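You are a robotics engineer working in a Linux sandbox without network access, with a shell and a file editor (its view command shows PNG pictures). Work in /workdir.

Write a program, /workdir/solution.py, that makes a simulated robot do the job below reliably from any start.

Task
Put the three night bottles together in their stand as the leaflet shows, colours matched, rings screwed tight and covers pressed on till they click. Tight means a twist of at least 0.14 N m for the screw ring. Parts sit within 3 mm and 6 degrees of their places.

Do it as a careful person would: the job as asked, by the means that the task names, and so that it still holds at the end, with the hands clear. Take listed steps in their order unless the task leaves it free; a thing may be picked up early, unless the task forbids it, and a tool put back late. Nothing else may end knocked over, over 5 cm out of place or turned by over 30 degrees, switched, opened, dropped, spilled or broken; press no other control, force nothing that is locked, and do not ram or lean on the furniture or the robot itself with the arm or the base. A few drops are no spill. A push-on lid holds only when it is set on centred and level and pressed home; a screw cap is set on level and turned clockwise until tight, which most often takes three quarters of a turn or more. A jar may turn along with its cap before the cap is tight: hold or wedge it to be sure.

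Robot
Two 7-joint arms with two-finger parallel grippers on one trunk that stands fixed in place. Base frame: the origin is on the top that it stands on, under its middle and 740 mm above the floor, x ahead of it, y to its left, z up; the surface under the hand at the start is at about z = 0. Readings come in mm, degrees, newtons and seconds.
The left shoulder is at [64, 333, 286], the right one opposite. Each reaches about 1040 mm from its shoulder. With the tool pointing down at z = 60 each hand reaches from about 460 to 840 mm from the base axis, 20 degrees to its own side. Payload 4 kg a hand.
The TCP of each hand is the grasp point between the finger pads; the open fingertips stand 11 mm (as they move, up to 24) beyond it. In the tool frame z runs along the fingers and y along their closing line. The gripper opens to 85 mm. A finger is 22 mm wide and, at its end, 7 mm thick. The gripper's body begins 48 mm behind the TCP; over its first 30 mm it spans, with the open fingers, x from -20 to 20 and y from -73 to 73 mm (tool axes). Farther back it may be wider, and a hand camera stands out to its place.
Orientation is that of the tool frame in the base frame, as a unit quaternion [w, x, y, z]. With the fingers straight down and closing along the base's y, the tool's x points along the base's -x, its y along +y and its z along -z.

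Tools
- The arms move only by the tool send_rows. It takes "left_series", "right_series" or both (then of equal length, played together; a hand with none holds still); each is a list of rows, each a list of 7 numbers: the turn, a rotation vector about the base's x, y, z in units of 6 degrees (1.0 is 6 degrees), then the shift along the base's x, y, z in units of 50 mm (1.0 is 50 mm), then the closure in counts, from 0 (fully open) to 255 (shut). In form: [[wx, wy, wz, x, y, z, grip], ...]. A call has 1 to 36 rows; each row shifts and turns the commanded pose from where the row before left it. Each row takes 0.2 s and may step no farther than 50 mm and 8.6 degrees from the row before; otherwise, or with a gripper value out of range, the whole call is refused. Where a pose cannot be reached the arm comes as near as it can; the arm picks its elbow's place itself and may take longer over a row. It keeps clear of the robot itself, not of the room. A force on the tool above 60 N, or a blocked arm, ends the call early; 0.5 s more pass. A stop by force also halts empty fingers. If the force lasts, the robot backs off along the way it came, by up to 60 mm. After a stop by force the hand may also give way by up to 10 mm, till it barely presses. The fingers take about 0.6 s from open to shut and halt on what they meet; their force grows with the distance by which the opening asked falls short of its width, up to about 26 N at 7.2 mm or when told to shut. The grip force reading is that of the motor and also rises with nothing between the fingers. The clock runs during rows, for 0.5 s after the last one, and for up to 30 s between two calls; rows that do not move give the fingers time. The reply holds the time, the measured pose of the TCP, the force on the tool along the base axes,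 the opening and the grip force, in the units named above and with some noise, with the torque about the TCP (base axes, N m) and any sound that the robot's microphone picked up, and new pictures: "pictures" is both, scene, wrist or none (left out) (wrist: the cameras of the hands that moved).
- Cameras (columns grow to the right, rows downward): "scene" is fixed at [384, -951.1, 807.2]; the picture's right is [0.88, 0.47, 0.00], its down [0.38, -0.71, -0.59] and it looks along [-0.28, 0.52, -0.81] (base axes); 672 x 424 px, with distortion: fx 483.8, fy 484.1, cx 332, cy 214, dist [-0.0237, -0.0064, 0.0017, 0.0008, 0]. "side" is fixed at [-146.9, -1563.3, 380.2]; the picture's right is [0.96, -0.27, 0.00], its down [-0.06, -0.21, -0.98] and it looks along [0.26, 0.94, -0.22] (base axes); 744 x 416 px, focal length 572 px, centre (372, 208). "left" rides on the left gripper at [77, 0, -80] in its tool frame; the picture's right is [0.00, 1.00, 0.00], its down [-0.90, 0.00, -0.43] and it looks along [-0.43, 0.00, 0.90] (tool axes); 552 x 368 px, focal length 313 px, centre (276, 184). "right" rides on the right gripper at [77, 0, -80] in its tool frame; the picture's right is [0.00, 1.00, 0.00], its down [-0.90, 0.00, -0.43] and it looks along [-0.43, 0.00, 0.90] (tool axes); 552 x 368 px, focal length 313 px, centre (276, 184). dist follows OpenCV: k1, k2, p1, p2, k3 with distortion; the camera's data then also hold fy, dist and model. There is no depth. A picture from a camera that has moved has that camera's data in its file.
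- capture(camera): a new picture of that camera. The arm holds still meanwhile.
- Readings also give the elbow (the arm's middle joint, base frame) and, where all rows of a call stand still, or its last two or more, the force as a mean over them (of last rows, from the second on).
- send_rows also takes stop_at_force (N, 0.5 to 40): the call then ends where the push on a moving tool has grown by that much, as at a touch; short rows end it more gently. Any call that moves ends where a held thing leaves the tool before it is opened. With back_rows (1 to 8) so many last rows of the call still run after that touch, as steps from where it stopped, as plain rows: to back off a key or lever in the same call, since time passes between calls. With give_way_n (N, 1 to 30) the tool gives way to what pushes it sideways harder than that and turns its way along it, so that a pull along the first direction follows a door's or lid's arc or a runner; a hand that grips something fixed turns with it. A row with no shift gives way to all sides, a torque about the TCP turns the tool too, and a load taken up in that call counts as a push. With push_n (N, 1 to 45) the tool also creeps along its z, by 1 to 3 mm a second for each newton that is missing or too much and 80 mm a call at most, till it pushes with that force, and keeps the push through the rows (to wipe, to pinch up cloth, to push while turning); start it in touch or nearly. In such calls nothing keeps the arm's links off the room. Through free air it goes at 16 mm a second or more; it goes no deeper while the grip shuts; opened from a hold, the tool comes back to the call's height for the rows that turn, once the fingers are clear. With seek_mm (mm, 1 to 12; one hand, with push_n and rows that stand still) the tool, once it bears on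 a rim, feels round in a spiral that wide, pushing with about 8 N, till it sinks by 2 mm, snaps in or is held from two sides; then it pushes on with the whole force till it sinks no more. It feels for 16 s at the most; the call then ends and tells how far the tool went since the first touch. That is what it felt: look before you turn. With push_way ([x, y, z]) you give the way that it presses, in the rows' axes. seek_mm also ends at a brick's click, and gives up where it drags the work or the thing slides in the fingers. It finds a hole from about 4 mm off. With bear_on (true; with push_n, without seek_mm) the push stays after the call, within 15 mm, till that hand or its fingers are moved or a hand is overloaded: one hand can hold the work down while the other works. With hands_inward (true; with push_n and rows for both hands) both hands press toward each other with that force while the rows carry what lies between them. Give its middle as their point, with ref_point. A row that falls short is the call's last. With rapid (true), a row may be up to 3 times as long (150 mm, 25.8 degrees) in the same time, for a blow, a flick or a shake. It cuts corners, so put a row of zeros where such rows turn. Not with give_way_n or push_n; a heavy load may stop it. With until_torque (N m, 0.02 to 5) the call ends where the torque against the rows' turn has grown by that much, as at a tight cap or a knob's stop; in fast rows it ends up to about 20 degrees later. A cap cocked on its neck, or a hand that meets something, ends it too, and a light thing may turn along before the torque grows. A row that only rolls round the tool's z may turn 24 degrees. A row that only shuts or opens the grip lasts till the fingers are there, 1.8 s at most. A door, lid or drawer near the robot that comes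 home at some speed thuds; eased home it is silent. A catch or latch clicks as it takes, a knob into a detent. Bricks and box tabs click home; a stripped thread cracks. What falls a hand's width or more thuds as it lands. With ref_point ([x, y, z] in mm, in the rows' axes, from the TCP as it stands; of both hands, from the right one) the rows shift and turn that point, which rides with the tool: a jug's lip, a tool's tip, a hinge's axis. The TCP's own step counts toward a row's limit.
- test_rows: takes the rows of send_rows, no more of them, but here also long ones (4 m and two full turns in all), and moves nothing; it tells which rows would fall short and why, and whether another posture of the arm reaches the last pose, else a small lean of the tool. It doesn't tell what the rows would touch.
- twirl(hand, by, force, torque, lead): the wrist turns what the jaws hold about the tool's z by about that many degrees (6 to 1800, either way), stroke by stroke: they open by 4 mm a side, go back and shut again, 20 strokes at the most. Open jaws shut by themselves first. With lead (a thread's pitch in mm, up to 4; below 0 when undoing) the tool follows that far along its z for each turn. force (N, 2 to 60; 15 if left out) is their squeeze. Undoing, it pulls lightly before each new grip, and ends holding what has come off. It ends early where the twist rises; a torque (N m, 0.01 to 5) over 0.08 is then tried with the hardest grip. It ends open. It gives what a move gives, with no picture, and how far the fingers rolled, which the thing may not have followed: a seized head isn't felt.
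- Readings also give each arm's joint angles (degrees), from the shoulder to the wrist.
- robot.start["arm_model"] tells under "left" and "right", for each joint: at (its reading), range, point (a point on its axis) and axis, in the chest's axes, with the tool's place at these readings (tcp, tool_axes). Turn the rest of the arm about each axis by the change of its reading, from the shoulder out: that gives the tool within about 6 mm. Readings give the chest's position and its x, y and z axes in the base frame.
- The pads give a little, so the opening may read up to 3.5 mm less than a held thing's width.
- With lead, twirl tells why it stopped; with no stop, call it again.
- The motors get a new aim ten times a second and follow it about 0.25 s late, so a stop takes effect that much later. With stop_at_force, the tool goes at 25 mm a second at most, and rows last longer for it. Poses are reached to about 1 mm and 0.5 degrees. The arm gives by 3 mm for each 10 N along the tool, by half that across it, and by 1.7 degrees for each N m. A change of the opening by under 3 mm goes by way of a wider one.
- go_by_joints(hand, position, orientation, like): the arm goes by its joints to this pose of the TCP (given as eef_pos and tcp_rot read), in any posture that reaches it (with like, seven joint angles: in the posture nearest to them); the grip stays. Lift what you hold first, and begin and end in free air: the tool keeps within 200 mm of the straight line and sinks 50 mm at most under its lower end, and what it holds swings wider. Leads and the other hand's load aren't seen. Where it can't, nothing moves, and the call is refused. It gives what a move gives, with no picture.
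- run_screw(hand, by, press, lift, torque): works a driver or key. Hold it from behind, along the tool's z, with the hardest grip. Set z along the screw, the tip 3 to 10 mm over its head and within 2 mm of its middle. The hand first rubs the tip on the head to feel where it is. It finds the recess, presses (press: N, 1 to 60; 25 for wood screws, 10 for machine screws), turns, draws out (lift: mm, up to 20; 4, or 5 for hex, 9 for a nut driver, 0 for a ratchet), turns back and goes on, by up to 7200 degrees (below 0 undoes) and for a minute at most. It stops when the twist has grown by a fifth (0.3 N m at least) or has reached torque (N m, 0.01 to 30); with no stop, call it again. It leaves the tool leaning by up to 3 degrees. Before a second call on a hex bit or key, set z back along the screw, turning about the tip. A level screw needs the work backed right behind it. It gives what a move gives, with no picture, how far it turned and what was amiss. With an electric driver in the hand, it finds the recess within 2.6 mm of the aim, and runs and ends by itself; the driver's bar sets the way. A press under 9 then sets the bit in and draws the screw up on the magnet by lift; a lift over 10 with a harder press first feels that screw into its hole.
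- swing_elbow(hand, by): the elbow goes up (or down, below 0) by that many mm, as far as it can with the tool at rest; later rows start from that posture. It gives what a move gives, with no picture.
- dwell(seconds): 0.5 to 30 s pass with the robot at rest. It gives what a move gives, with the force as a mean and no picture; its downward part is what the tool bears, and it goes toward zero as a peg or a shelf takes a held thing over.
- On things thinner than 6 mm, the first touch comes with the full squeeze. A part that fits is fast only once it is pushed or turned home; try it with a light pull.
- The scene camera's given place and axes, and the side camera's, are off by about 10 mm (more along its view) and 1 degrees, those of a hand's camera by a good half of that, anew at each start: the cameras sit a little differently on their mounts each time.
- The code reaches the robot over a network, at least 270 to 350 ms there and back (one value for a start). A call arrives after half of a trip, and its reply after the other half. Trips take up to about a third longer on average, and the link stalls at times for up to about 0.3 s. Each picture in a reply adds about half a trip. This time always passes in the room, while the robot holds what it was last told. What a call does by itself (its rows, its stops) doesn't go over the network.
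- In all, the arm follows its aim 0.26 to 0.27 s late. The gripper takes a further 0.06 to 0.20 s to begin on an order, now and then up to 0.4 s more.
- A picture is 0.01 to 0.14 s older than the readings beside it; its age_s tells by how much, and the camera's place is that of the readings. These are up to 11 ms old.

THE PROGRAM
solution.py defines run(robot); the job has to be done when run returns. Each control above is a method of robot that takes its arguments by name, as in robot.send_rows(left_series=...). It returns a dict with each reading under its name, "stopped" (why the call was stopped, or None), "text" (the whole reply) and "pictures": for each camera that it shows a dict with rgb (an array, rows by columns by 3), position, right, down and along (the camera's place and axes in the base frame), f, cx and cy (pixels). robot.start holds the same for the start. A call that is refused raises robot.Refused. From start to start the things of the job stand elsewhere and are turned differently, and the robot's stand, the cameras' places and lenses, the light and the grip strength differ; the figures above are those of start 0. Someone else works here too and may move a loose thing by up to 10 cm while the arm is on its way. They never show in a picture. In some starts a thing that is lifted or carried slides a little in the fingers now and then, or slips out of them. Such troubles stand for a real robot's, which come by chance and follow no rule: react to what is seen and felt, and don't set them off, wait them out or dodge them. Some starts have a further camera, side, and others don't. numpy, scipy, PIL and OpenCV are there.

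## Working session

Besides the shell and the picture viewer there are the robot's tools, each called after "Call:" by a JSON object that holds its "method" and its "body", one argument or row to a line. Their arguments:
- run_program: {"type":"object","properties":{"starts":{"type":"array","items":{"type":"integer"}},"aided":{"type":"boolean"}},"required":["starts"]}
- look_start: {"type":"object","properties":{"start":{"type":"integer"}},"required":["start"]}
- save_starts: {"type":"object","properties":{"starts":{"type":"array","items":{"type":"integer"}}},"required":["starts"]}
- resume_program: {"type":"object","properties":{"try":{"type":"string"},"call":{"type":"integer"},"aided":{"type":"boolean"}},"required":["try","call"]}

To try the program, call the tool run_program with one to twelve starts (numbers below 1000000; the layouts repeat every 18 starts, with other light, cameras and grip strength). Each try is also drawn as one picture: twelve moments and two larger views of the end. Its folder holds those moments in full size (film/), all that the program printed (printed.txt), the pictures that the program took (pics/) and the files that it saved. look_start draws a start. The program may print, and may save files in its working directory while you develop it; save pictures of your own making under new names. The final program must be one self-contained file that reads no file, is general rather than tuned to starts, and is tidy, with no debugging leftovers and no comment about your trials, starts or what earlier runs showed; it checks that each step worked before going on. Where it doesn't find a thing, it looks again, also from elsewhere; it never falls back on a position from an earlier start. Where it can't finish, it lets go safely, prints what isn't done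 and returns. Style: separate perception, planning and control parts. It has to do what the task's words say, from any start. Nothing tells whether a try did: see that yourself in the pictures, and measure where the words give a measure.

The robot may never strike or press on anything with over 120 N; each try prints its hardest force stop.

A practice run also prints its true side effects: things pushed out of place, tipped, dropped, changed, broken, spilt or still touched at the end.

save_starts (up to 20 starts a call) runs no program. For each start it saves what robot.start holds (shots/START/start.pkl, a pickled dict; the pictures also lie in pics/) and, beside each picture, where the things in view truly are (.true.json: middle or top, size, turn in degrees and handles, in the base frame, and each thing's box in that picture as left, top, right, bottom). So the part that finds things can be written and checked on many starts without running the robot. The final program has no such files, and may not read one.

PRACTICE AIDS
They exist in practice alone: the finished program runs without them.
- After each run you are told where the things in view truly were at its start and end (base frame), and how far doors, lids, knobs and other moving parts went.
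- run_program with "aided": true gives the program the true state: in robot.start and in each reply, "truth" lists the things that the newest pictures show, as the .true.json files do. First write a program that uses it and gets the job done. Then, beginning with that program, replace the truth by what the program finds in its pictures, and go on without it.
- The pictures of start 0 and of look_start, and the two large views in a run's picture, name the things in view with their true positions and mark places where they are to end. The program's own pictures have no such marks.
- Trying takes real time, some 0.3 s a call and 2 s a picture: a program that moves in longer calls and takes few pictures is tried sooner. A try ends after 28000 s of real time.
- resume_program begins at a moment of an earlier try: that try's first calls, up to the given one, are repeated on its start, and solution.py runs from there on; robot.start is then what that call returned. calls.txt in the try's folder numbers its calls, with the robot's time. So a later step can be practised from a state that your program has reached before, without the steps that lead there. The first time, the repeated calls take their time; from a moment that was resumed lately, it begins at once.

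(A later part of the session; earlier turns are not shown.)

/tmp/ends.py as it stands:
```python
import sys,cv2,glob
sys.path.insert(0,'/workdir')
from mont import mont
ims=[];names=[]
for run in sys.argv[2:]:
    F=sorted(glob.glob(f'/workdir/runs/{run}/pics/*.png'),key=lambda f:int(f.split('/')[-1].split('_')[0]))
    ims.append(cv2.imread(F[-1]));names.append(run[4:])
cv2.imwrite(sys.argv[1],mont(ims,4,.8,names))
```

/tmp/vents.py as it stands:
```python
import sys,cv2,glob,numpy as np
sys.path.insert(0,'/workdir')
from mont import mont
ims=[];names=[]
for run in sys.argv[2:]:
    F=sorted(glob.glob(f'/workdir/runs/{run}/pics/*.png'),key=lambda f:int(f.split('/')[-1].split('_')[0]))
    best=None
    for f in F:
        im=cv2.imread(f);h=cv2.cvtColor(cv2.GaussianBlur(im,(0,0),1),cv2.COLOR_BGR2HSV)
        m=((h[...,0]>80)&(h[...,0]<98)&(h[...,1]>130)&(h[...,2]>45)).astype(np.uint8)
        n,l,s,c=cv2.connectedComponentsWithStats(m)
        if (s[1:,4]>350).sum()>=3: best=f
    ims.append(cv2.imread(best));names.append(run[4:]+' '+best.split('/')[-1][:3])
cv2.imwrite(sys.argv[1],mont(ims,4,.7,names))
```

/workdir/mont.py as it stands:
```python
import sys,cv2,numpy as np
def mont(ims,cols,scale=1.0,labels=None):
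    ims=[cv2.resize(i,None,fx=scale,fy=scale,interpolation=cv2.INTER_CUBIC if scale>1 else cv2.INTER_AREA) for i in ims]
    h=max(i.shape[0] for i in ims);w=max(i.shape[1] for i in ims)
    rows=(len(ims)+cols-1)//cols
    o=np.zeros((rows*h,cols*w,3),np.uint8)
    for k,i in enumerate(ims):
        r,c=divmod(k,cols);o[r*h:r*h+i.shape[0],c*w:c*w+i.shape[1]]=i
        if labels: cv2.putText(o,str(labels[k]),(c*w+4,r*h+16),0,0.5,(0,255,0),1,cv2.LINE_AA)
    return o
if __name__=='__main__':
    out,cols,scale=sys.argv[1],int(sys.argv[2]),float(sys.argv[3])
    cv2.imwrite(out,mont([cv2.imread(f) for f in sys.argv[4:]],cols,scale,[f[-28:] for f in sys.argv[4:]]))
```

View /workdir/view/a.png

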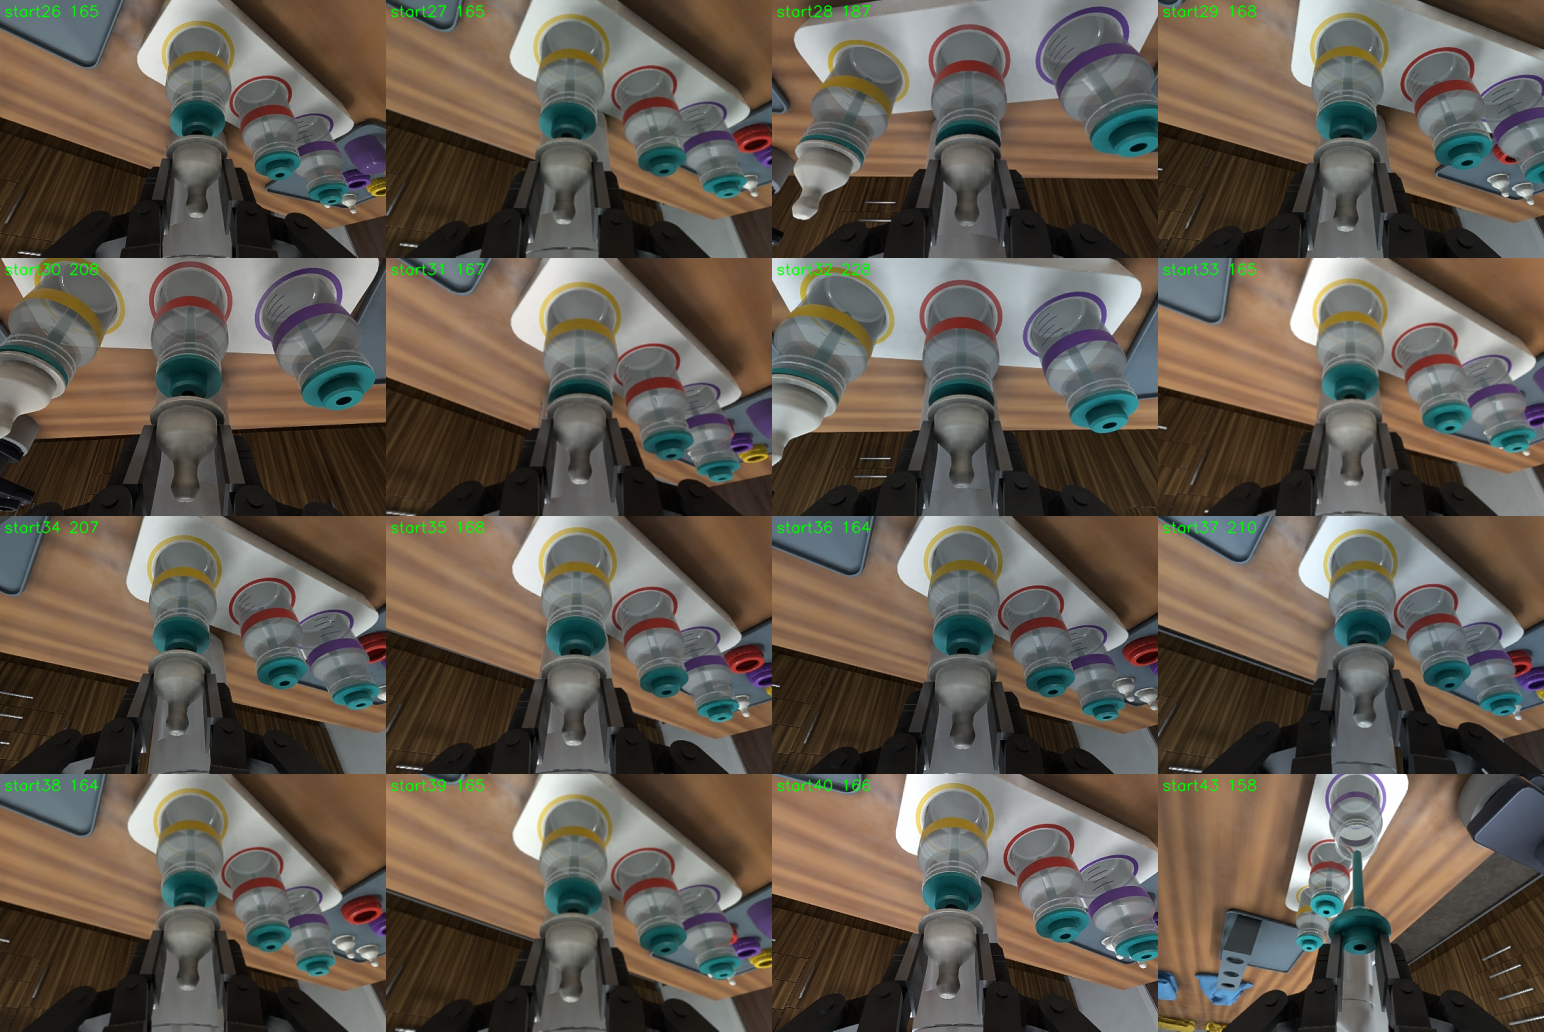

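Call:
{"method": "run_program", "body": {
  "starts": [41,42,44,45,46,47,48,49]
}}

```text
start 41: the program ran to its end; ended at 843 s after 364 calls; force stops 0; side effects: none; picture: runs/030_start41/film.png
truly, at the start (base frame, mm): bottle stand middle [190.0, -327.0, 16.0], turned -91.0 degrees; night bottle middle [168.0, -18.0, 57.0], turned -91.0 degrees; vent tube middle [261.0, 57.0, 55.0], turned -91.0 degrees; silicone teat middle [82.0, -549.0, 23.0], turned -88.0 degrees; night bottle middle [167.0, -94.0, 57.0], turned -91.0 degrees; vent tube middle [260.0, -19.0, 55.0], turned -91.0 degrees; silicone teat middle [85.0, -625.0, 23.0], turned -88.0 degrees; night bottle middle [169.0, 58.0, 57.0], turned -91.0 degrees; silicone teat middle [88.0, -701.0, 23.0], turned -88.0 degrees; screw ring middle [163.0, -698.0, 14.0], turned 92.0 degrees; teat cover middle [235.0, -619.0, 28.0], turned 92.0 degrees; screw ring middle [157.0, -546.0, 14.0], turned 92.0 degrees; teat cover middle [238.0, -694.0, 28.0], turned 92.0 degrees; screw ring middle [160.0, -622.0, 14.0], turned 92.0 degrees; teat cover middle [232.0, -543.0, 28.0], turned 92.0 degrees; vent tray middle [210.0, -18.0, 43.0], turned -91.0 degrees
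truly, at the end (base frame, mm): bottle stand middle [190.0, -326.0, 16.0], turned -92.0 degrees; night bottle middle [193.0, -238.0, 61.0], turned -136.0 degrees; vent tube middle [188.0, -414.0, 82.0], turned 168.0 degrees; silicone teat middle [193.0, -238.0, 135.0], turned 19.0 degrees; night bottle middle [191.0, -326.0, 61.0], turned -163.0 degrees; silicone teat middle [191.0, -327.0, 135.0], turned -10.0 degrees; night bottle middle [188.0, -414.0, 61.0], turned 151.0 degrees; silicone teat middle [188.0, -414.0, 135.0], turned -36.0 degrees; screw ring middle [193.0, -238.0, 112.0], turned 65.0 degrees; teat cover middle [193.0, -238.0, 137.0], turned -172.0 degrees; screw ring middle [191.0, -326.0, 112.0], turned 19.0 degrees; teat cover middle [191.0, -326.0, 137.0], turned 159.0 degrees; screw ring middle [188.0, -414.0, 112.0], turned -18.0 degrees; teat cover middle [188.0, -414.0, 137.0], turned 110.0 degrees; bottle leaflet middle [462.0, -517.0, 133.0], turned -99.0 degrees; blue long-sleeved top middle [300.0, 335.0, 19.0], its own corners (two of the hem, then the upper outer ends) [[252.0, 326.0, 3.0], [266.0, 382.0, 2.0], [278.0, 460.0, 2.0], [343.0, 450.0, 1.0]], the middle of its top edge [312.0, 461.0, 2.0], 25% lying open
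Setback with the teat for the purple well: it is no longer where it was.

start 42: the program ran to its end; ended at 787 s after 342 calls; force stops 0; side effects: none; picture: runs/030_start42/film.png
truly, at the start (base frame, mm): bottle stand middle [186.0, -318.0, 16.0], turned -90.0 degrees; night bottle middle [159.0, -34.0, 57.0], turned -93.0 degrees; vent tube middle [255.0, 38.0, 55.0], turned -93.0 degrees; silicone teat middle [74.0, -591.0, 23.0], turned -82.0 degrees; night bottle middle [155.0, -110.0, 57.0], turned -93.0 degrees; vent tube middle [251.0, -38.0, 55.0], turned -93.0 degrees; silicone teat middle [85.0, -666.0, 23.0], turned -82.0 degrees; night bottle middle [163.0, 42.0, 57.0], turned -93.0 degrees; vent tube middle [247.0, -114.0, 55.0], turned -93.0 degrees; silicone teat middle [96.0, -741.0, 23.0], turned -82.0 degrees; screw ring middle [170.0, -730.0, 14.0], turned 98.0 degrees; teat cover middle [234.0, -644.0, 28.0], turned 98.0 degrees; screw ring middle [148.0, -580.0, 14.0], turned 98.0 degrees; teat cover middle [244.0, -720.0, 28.0], turned 98.0 degrees; screw ring middle [159.0, -655.0, 14.0], turned 98.0 degrees; teat cover middle [223.0, -569.0, 28.0], turned 98.0 degrees
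truly, at the end (base frame, mm): bottle stand middle [186.0, -318.0, 16.0], turned -90.0 degrees; night bottle middle [186.0, -229.0, 61.0], turned -139.0 degrees; vent tube middle [185.0, -406.0, 82.0], turned 165.0 degrees; silicone teat middle [186.0, -229.0, 135.0], turned 32.0 degrees; night bottle middle [186.0, -317.0, 61.0], turned -165.0 degrees; vent tube middle [186.0, -317.0, 82.0], turned -150.0 degrees; silicone teat middle [187.0, -317.0, 135.0], turned -2.0 degrees; night bottle middle [185.0, -406.0, 61.0], turned 155.0 degrees; silicone teat middle [185.0, -406.0, 135.0], turned -44.0 degrees; screw ring middle [186.0, -229.0, 112.0], turned 142.0 degrees; teat cover middle [186.0, -229.0, 137.0], turned -165.0 degrees; screw ring middle [186.0, -317.0, 112.0], turned 119.0 degrees; teat cover middle [186.0, -317.0, 137.0], turned 171.0 degrees; screw ring middle [185.0, -406.0, 112.0], turned 82.0 degrees; teat cover middle [185.0, -406.0, 137.0], turned 122.0 degrees; bottle leaflet middle [438.0, -535.0, 133.0], turned -97.0 degrees

start 44: the program ran to its end; ended at 814 s after 353 calls; force stops 0; side effects: none; picture: runs/030_start44/film.png
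truly, at the start (base frame, mm): bottle stand middle [194.0, -317.0, 16.0], turned -91.0 degrees; night bottle middle [149.0, -30.0, 57.0], turned -88.0 degrees; vent tube middle [238.0, 49.0, 55.0], turned -88.0 degrees; silicone teat middle [68.0, -578.0, 23.0], turned -77.0 degrees; night bottle middle [151.0, -106.0, 57.0], turned -88.0 degrees; vent tube middle [241.0, -27.0, 55.0], turned -88.0 degrees; silicone teat middle [85.0, -652.0, 23.0], turned -77.0 degrees; night bottle middle [146.0, 46.0, 57.0], turned -88.0 degrees; vent tube middle [243.0, -103.0, 55.0], turned -88.0 degrees; silicone teat middle [103.0, -726.0, 23.0], turned -77.0 degrees; screw ring middle [176.0, -709.0, 14.0], turned 103.0 degrees; teat cover middle [231.0, -618.0, 28.0], turned 103.0 degrees; screw ring middle [141.0, -561.0, 14.0], turned 103.0 degrees; teat cover middle [249.0, -692.0, 28.0], turned 103.0 degrees; screw ring middle [158.0, -635.0, 14.0], turned 103.0 degrees; teat cover middle [214.0, -544.0, 28.0], turned 103.0 degrees
truly, at the end (base frame, mm): bottle stand middle [194.0, -317.0, 16.0], turned -91.0 degrees; night bottle middle [197.0, -229.0, 61.0], turned -132.0 degrees; vent tube middle [193.0, -405.0, 82.0], turned 169.0 degrees; silicone teat middle [196.0, -228.0, 135.0], turned 33.0 degrees; night bottle middle [194.0, -317.0, 61.0], turned -159.0 degrees; vent tube middle [193.0, -316.0, 82.0], turned -153.0 degrees; silicone teat middle [193.0, -316.0, 135.0], turned 2.0 degrees; night bottle middle [193.0, -404.0, 61.0], turned 155.0 degrees; vent tube middle [196.0, -228.0, 82.0], turned -107.0 degrees; silicone teat middle [193.0, -405.0, 135.0], turned -31.0 degrees; screw ring middle [197.0, -229.0, 112.0], turned 149.0 degrees; teat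 cover middle [197.0, -229.0, 137.0], turned -160.0 degrees; screw ring middle [194.0, -317.0, 112.0], turned 118.0 degrees; teat cover middle [194.0, -317.0, 137.0], turned 165.0 degrees; screw ring middle [193.0, -404.0, 112.0], turned 82.0 degrees; teat cover middle [193.0, -404.0, 137.0], turned 132.0 degrees

start 45: the program ran to its end; ended at 783 s after 350 calls; force stops 0; side effects: none; picture: runs/030_start45/film.png
truly, at the start (base frame, mm): bottle stand middle [176.0, -338.0, 16.0], turned -86.0 degrees; night bottle middle [154.0, -30.0, 57.0], turned -89.0 degrees; vent tube middle [244.0, 47.0, 55.0], turned -89.0 degrees; silicone teat middle [126.0, -557.0, 23.0], turned -88.0 degrees; night bottle middle [156.0, -106.0, 57.0], turned -89.0 degrees; vent tube middle [246.0, -28.0, 55.0], turned -89.0 degrees; silicone teat middle [128.0, -633.0, 23.0], turned -88.0 degrees; night bottle middle [152.0, 45.0, 57.0], turned -89.0 degrees; vent tube middle [248.0, -104.0, 55.0], turned -89.0 degrees; silicone teat middle [130.0, -709.0, 23.0], turned -88.0 degrees; screw ring middle [205.0, -707.0, 14.0], turned 92.0 degrees; teat cover middle [278.0, -629.0, 28.0], turned 92.0 degrees; screw ring middle [201.0, -555.0, 14.0], turned 92.0 degrees; teat cover middle [280.0, -705.0, 28.0], turned 92.0 degrees; screw ring middle [203.0, -631.0, 14.0], turned 92.0 degrees; teat cover middle [276.0, -553.0, 28.0], turned 92.0 degrees
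truly, at the end (base frame, mm): bottle stand middle [177.0, -338.0, 16.0], turned -86.0 degrees; night bottle middle [170.0, -250.0, 61.0], turned -136.0 degrees; vent tube middle [183.0, -426.0, 82.0], turned 161.0 degrees; silicone teat middle [170.0, -250.0, 135.0], turned 7.0 degrees; night bottle middle [178.0, -339.0, 61.0], turned -172.0 degrees; vent tube middle [177.0, -339.0, 82.0], turned -166.0 degrees; silicone teat middle [177.0, -339.0, 135.0], turned -30.0 degrees; night bottle middle [184.0, -426.0, 61.0], turned 149.0 degrees; vent tube middle [170.0, -250.0, 82.0], turned -112.0 degrees; silicone teat middle [183.0, -426.0, 135.0], turned -52.0 degrees; screw ring middle [170.0, -250.0, 112.0], turned 63.0 degrees; teat cover middle [170.0, -250.0, 137.0], turned 172.0 degrees; screw ring middle [178.0, -339.0, 112.0], turned 15.0 degrees; teat cover middle [178.0, -339.0, 137.0], turned 154.0 degrees; screw ring middle [184.0, -426.0, 112.0], turned -12.0 degrees; teat cover middle [184.0, -426.0, 137.0], turned 103.0 degrees

start 46: the program ran to its end; ended at 861 s after 379 calls; force stops 0; side effects: none; picture: runs/030_start46/film.png
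truly, at the start (base frame, mm): bottle stand middle [187.0, -335.0, 16.0], turned -82.0 degrees; night bottle middle [166.0, -3.0, 57.0], turned -94.0 degrees; vent tube middle [264.0, 66.0, 55.0], turned -94.0 degrees; silicone teat middle [73.0, -573.0, 23.0], turned -86.0 degrees; night bottle middle [160.0, -78.0, 57.0], turned -94.0 degrees; vent tube middle [258.0, -9.0, 55.0], turned -94.0 degrees; silicone teat middle [78.0, -649.0, 23.0], turned -86.0 degrees; night bottle middle [172.0, 73.0, 57.0], turned -94.0 degrees; vent tube middle [252.0, -85.0, 55.0], turned -94.0 degrees; silicone teat middle [83.0, -725.0, 23.0], turned -86.0 degrees; screw ring middle [158.0, -720.0, 14.0], turned 94.0 degrees; teat cover middle [228.0, -639.0, 28.0], turned 94.0 degrees; screw ring middle [148.0, -568.0, 14.0], turned 94.0 degrees; teat cover middle [233.0, -715.0, 28.0], turned 94.0 degrees; screw ring middle [153.0, -644.0, 14.0], turned 94.0 degrees; teat cover middle [223.0, -563.0, 28.0], turned 94.0 degrees
truly, at the end (base frame, mm): bottle stand middle [187.0, -335.0, 16.0], turned -82.0 degrees; night bottle middle [176.0, -247.0, 61.0], turned -140.0 degrees; vent tube middle [200.0, -423.0, 82.0], turned 163.0 degrees; silicone teat middle [176.0, -247.0, 135.0], turned 50.0 degrees; night bottle middle [188.0, -335.0, 61.0], turned -171.0 degrees; vent tube middle [189.0, -335.0, 82.0], turned -161.0 degrees; silicone teat middle [189.0, -336.0, 135.0], turned -11.0 degrees; night bottle middle [200.0, -422.0, 61.0], turned 149.0 degrees; vent tube middle [176.0, -247.0, 82.0], turned -120.0 degrees; silicone teat middle [199.0, -422.0, 135.0], turned -46.0 degrees; screw ring middle [176.0, -247.0, 112.0], turned 144.0 degrees; teat cover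 middle [176.0, -247.0, 137.0], turned -171.0 degrees; screw ring middle [188.0, -335.0, 112.0], turned 19.0 degrees; teat cover middle [188.0, -335.0, 137.0], turned 160.0 degrees; screw ring middle [200.0, -422.0, 112.0], turned 79.0 degrees; teat cover middle [200.0, -422.0, 137.0], turned 111.0 degrees
Setback with the teat for the yellow well: it is no longer where it was.

start 47: the program ran to its end; ended at 792 s after 343 calls; force stops 0; side effects: none; picture: runs/030_start47/film.png
truly, at the start (base frame, mm): bottle stand middle [195.0, -343.0, 16.0], turned -78.0 degrees; night bottle middle [175.0, 4.0, 57.0], turned -89.0 degrees; vent tube middle [266.0, 82.0, 55.0], turned -89.0 degrees; silicone teat middle [78.0, -562.0, 23.0], turned -87.0 degrees; night bottle middle [177.0, -72.0, 57.0], turned -89.0 degrees; vent tube middle [267.0, 6.0, 55.0], turned -89.0 degrees; silicone teat middle [81.0, -638.0, 23.0], turned -87.0 degrees; night bottle middle [174.0, 80.0, 57.0], turned -89.0 degrees; vent tube middle [269.0, -70.0, 55.0], turned -89.0 degrees; silicone teat middle [85.0, -714.0, 23.0], turned -87.0 degrees; screw ring middle [160.0, -710.0, 14.0], turned 93.0 degrees; teat cover middle [231.0, -631.0, 28.0], turned 93.0 degrees; screw ring middle [153.0, -558.0, 14.0], turned 93.0 degrees; teat cover middle [235.0, -707.0, 28.0], turned 93.0 degrees; screw ring middle [156.0, -634.0, 14.0], turned 93.0 degrees; teat cover middle [227.0, -555.0, 28.0], turned 93.0 degrees
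truly, at the end (base frame, mm): bottle stand middle [196.0, -342.0, 16.0], turned -78.0 degrees; night bottle middle [178.0, -256.0, 61.0], turned -140.0 degrees; vent tube middle [215.0, -428.0, 82.0], turned 166.0 degrees; silicone teat middle [177.0, -256.0, 135.0], turned 18.0 degrees; night bottle middle [196.0, -342.0, 61.0], turned -168.0 degrees; vent tube middle [196.0, -342.0, 82.0], turned -161.0 degrees; silicone teat middle [196.0, -342.0, 135.0], turned -15.0 degrees; night bottle middle [215.0, -428.0, 61.0], turned 160.0 degrees; vent tube middle [178.0, -256.0, 82.0], turned -123.0 degrees; silicone teat middle [215.0, -428.0, 135.0], turned -43.0 degrees; screw ring middle [178.0, -256.0, 112.0], turned 60.0 degrees; teat cover middle [178.0, -256.0, 137.0], turned -177.0 degrees; screw ring middle [196.0, -342.0, 112.0], turned 13.0 degrees; teat cover middle [196.0, -342.0, 137.0], turned 153.0 degrees; screw ring middle [215.0, -428.0, 112.0], turned 83.0 degrees; teat cover middle [215.0, -428.0, 137.0], turned 117.0 degrees

start 48: the program ran to its end; ended at 886 s after 399 calls; force stops 0; side effects: none; picture: runs/030_start48/film.png
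truly, at the start (base frame, mm): bottle stand middle [196.0, -346.0, 16.0], turned -99.0 degrees; night bottle middle [170.0, -19.0, 57.0], turned -97.0 degrees; vent tube middle [270.0, 46.0, 55.0], turned -97.0 degrees; silicone teat middle [94.0, -554.0, 23.0], turned -89.0 degrees; night bottle middle [161.0, -95.0, 57.0], turned -97.0 degrees; vent tube middle [261.0, -30.0, 55.0], turned -97.0 degrees; silicone teat middle [94.0, -630.0, 23.0], turned -89.0 degrees; night bottle middle [178.0, 56.0, 57.0], turned -97.0 degrees; vent tube middle [252.0, -105.0, 55.0], turned -97.0 degrees; silicone teat middle [95.0, -706.0, 23.0], turned -89.0 degrees; screw ring middle [170.0, -705.0, 14.0], turned 91.0 degrees; teat cover middle [244.0, -628.0, 28.0], turned 91.0 degrees; screw ring middle [169.0, -553.0, 14.0], turned 91.0 degrees; teat cover middle [245.0, -704.0, 28.0], turned 91.0 degrees; screw ring middle [169.0, -629.0, 14.0], turned 91.0 degrees; teat cover middle [244.0, -552.0, 28.0], turned 91.0 degrees
truly, at the end (base frame, mm): bottle stand middle [197.0, -345.0, 16.0], turned -99.0 degrees; night bottle middle [211.0, -258.0, 61.0], turned -152.0 degrees; vent tube middle [183.0, -433.0, 82.0], turned 152.0 degrees; silicone teat middle [210.0, -258.0, 135.0], turned 5.0 degrees; night bottle middle [197.0, -345.0, 61.0], turned -177.0 degrees; vent tube middle [198.0, -346.0, 82.0], turned -163.0 degrees; silicone teat middle [198.0, -346.0, 135.0], turned -19.0 degrees; night bottle middle [183.0, -433.0, 61.0], turned 143.0 degrees; silicone teat middle [183.0, -433.0, 135.0], turned -53.0 degrees; screw ring middle [211.0, -258.0, 112.0], turned 54.0 degrees; teat cover middle [211.0, -258.0, 137.0], turned 175.0 degrees; screw ring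 middle [197.0, -345.0, 112.0], turned 15.0 degrees; teat cover middle [197.0, -345.0, 137.0], turned 163.0 degrees; screw ring middle [183.0, -433.0, 112.0], turned -26.0 degrees; teat cover middle [183.0, -433.0, 137.0], turned 96.0 degrees; bottle leaflet middle [447.0, -551.0, 133.0], turned -102.0 degrees
Setback with the cover for the red well: it is no longer where it was.

start 49: the program ran to its end; ended at 769 s after 342 calls; force stops 0; side effects: none; picture: runs/030_start49/film.png
truly, at the start (base frame, mm): bottle stand middle [177.0, -323.0, 16.0], turned -88.0 degrees; night bottle middle [165.0, -34.0, 57.0], turned -90.0 degrees; vent tube middle [258.0, 41.0, 55.0], turned -90.0 degrees; silicone teat middle [85.0, -566.0, 23.0], turned -87.0 degrees; night bottle middle [165.0, -110.0, 57.0], turned -90.0 degrees; vent tube middle [257.0, -35.0, 55.0], turned -90.0 degrees; silicone teat middle [90.0, -642.0, 23.0], turned -87.0 degrees; night bottle middle [166.0, 42.0, 57.0], turned -90.0 degrees; vent tube middle [257.0, -111.0, 55.0], turned -90.0 degrees; silicone teat middle [94.0, -718.0, 23.0], turned -87.0 degrees; screw ring middle [169.0, -713.0, 14.0], turned 93.0 degrees; teat cover middle [240.0, -633.0, 28.0], turned 93.0 degrees; screw ring middle [160.0, -562.0, 14.0], turned 93.0 degrees; teat cover middle [244.0, -709.0, 28.0], turned 93.0 degrees; screw ring middle [165.0, -638.0, 14.0], turned 93.0 degrees; teat cover middle [235.0, -557.0, 28.0], turned 93.0 degrees
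truly, at the end (base frame, mm): bottle stand middle [177.0, -323.0, 16.0], turned -88.0 degrees; night bottle middle [174.0, -235.0, 61.0], turned -130.0 degrees; vent tube middle [181.0, -410.0, 82.0], turned 166.0 degrees; silicone teat middle [174.0, -235.0, 135.0], turned 29.0 degrees; night bottle middle [178.0, -323.0, 61.0], turned -159.0 degrees; vent tube middle [178.0, -323.0, 82.0], turned -145.0 degrees; silicone teat middle [178.0, -323.0, 135.0], turned -4.0 degrees; night bottle middle [181.0, -411.0, 61.0], turned 152.0 degrees; vent tube middle [174.0, -235.0, 82.0], turned -106.0 degrees; silicone teat middle [181.0, -410.0, 135.0], turned -50.0 degrees; screw ring middle [174.0, -235.0, 112.0], turned 145.0 degrees; teat cover middle [174.0, -235.0, 137.0], turned -164.0 degrees; screw ring middle [178.0, -323.0, 112.0], turned 22.0 degrees; teat cover middle [178.0, -323.0, 137.0], turned 166.0 degrees; screw ring middle [181.0, -411.0, 112.0], turned -18.0 degrees; teat cover middle [181.0, -411.0, 137.0], turned 111.0 degrees
```

```bash
cd /workdir; grep -n -i -E "truth|trial|debug|open\(|pickle|imwrite|imread|TODO|start [0-9]|earlier|practice|sys\.|^import|^from" solution.py; grep -n "print(" solution.py; sed -n 1,30p solution.py; grep -n "^# " solution.py | head -60
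```

```text
5:from collections import Counter
6:from contextlib import suppress
7:from copy import copy
8:from dataclasses import dataclass, field, replace
9:from functools import cached_property
10:from itertools import chain, permutations, product
12:import cv2
13:import numpy as np
14:from scipy.spatial.transform import Rotation
15:from scipy.stats import qmc
621:        trial = copy(thing)
622:        displace(trial, change, freedom.axes)
623:        refine([trial], views, [freedom])
624:        results.append((trial.pose, support(trial, views, freedom.heights)))
1515:            print(f"Not done: {trouble}.")
1518:            print(f"Not done: {reason}.")
1565:                print(f"While withdrawing: {trouble}.")
1737:        print(f"Setback with the {shape.name} for the {colour} well: {reason}.")
"""Puts three night bottles together in their stand: bottles, vents, teats, rings, covers.

Lengths are in mm, angles in degrees, forces in N, all in the robot's base frame.
"""
from collections import Counter
from contextlib import suppress
from copy import copy
from dataclasses import dataclass, field, replace
from functools import cached_property
from itertools import chain, permutations, product

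import cv2
import numpy as np
from scipy.spatial.transform import Rotation
from scipy.stats import qmc

UP = np.array([0.0, 0.0, 1.0])


class Trouble(Exception):
    """A step did not work; the message says what was seen or felt."""


class OutOfReach(Trouble):
    """The arm can't get to where it was to go."""


# ======================================================================================
# Geometry
# ======================================================================================
28:# ======================================================================================
29:# Geometry
30:# ======================================================================================
126:# ======================================================================================
127:# The parts
128:# ======================================================================================
276:# ======================================================================================
277:# Perception: cameras and pictures
278:# ======================================================================================
422:# ======================================================================================
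423:# Perception: fitting shapes to edges
424:# ======================================================================================
634:# ======================================================================================
635:# Perception: finding things
636:# ======================================================================================
797:# ======================================================================================
798:# Perception: what is on the counter
799:# ======================================================================================
955:# ======================================================================================
956:# Planning
957:# ======================================================================================
1352:# ======================================================================================
1353:# Control
1354:# ======================================================================================
1469:# ======================================================================================
1470:# The job
1471:# ======================================================================================
```

```bash
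cd /workdir; cmp solution.py /tmp/final_028.py && cmp solution.py runs/030_start49/solution.py && echo "solution unchanged"; R=$(ls runs | grep -E '^030_'); python3 /tmp/vents.py view/v.png $R; python3 /tmp/ends.py view/e.png $R; for r in runs/028_* runs/029_* runs/030_*; do echo "$r: $(cat $r/printed.txt | tr '\n' ' ')"; done; echo; for r in runs/022_*; do echo "$r: $(cut -c1-130 $r/printed.txt | head -6 | tr '\n' '|')"; done
```

```text
solution unchanged
runs/028_start26: 
runs/028_start27: 
runs/028_start28: 
runs/028_start29: 
runs/028_start30: Setback with the teat for the red well: it is no longer where it was. 
runs/028_start31: 
runs/028_start32: Setback with the teat for the yellow well: it is no longer where it was. 
runs/028_start33: 
runs/029_start34: Setback with the vent for the purple well: stopped in row 25 (right hand): the held thing left the tool. 
runs/029_start35: 
runs/029_start36: Setback with the teat for the purple well: it is no longer where it was. 
runs/029_start37: Setback with the teat for the yellow well: it is no longer where it was. 
runs/029_start38: 
runs/029_start39: Setback with the teat for the red well: it is no longer where it was. 
runs/029_start40: 
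runs/029_start43: Setback with the cover for the purple well: it is no longer where it was. 
runs/030_start41: Setback with the teat for the purple well: it is no longer where it was. 
runs/030_start42: 
runs/030_start44: 
runs/030_start45: 
runs/030_start46: Setback with the teat for the yellow well: it is no longer where it was. 
runs/030_start47: 
runs/030_start48: Setback with the cover for the red well: it is no longer where it was. 
runs/030_start49: 

runs/022_start18: Setback with the bottle for the yellow well: stopped in row 8 (right hand): the held thing left the tool.|
runs/022_start19: Setback with the vent for the purple well: stopped in row 29 (right hand): the held thing left the tool.|Setback with the vent for the purple well: the fingers can't get at it.|Setback with the vent for the purple well: the fingers can't get at it.|Setback with the vent for the purple well: the fingers can't get at it.|Setback with the vent for the purple well: it has to be taken up afresh.|Setback with the ring for the red well: the stand doesn't show where it was.|
runs/022_start20: 
runs/022_start21: Setback with the ring for the red well: the fingers closed to 0 mm.|
runs/022_start22: Setback with the teat for the red well: it is no longer where it was.|
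runs/022_start23: 
runs/022_start24: 
runs/022_start25: Setback with the bottle for the yellow well: it is no longer where it was.|
```

View /workdir/view/v.png

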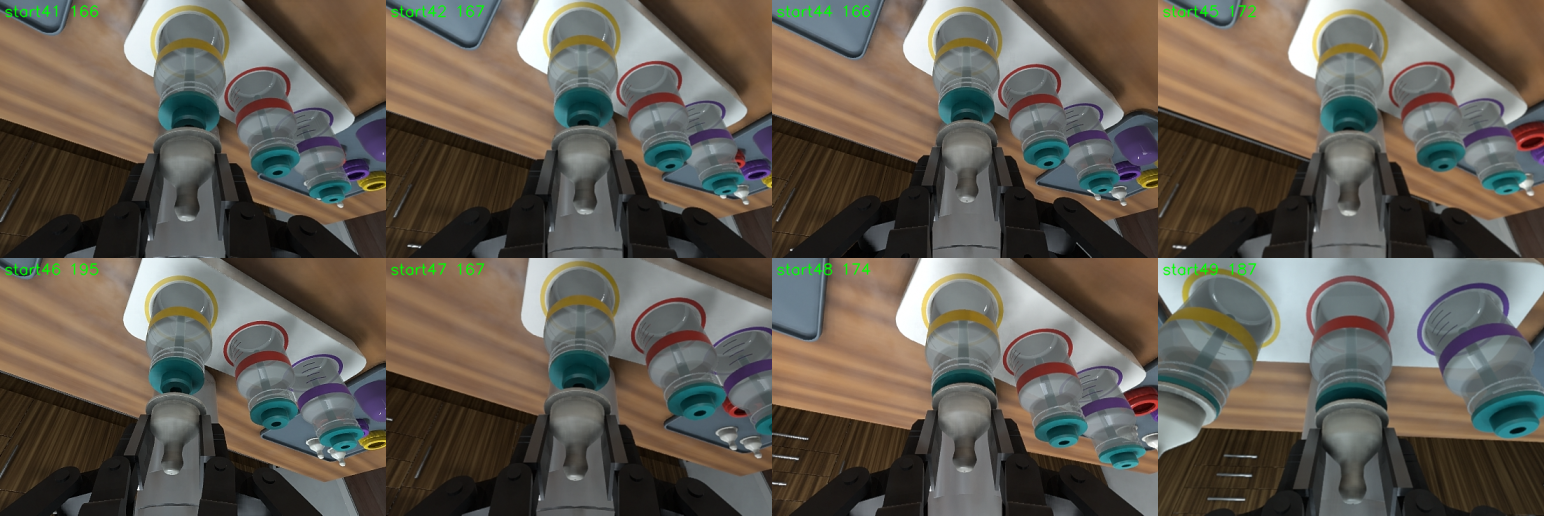

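View /workdir/view/e.png

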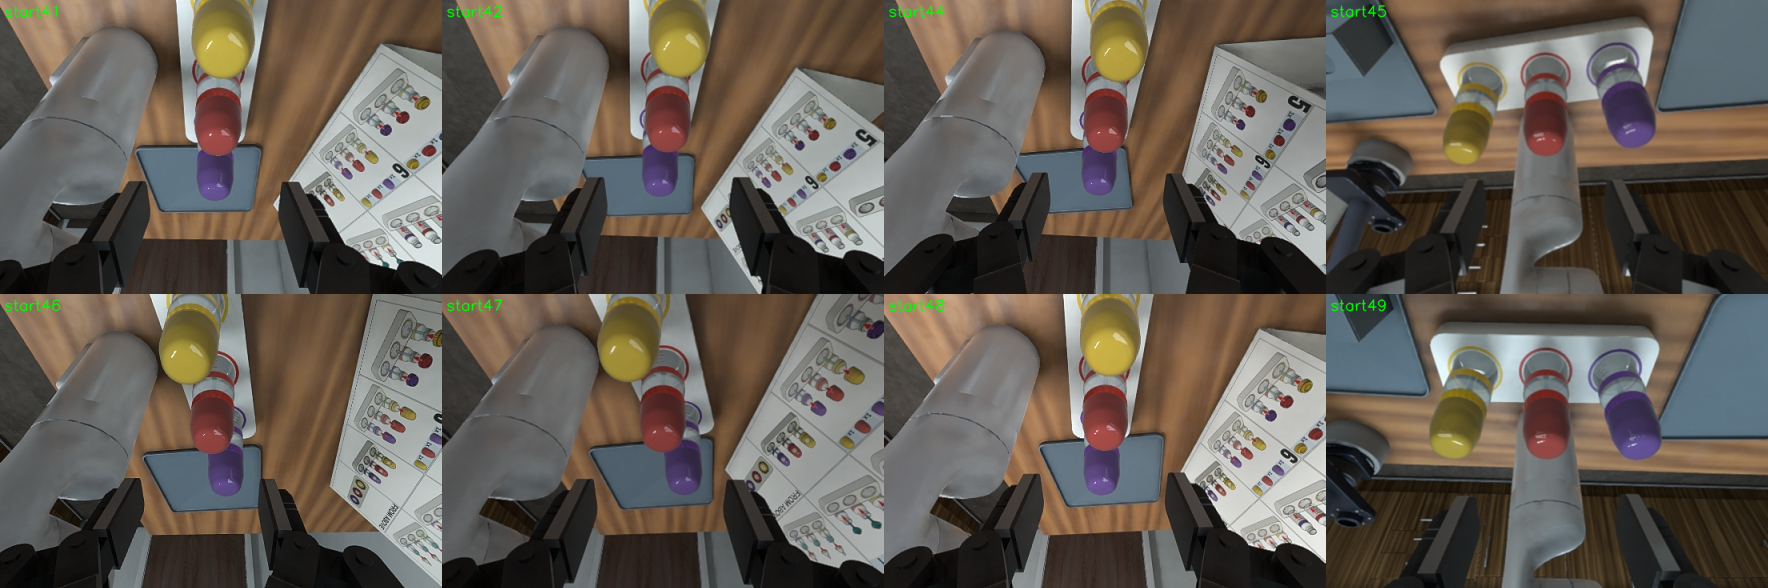

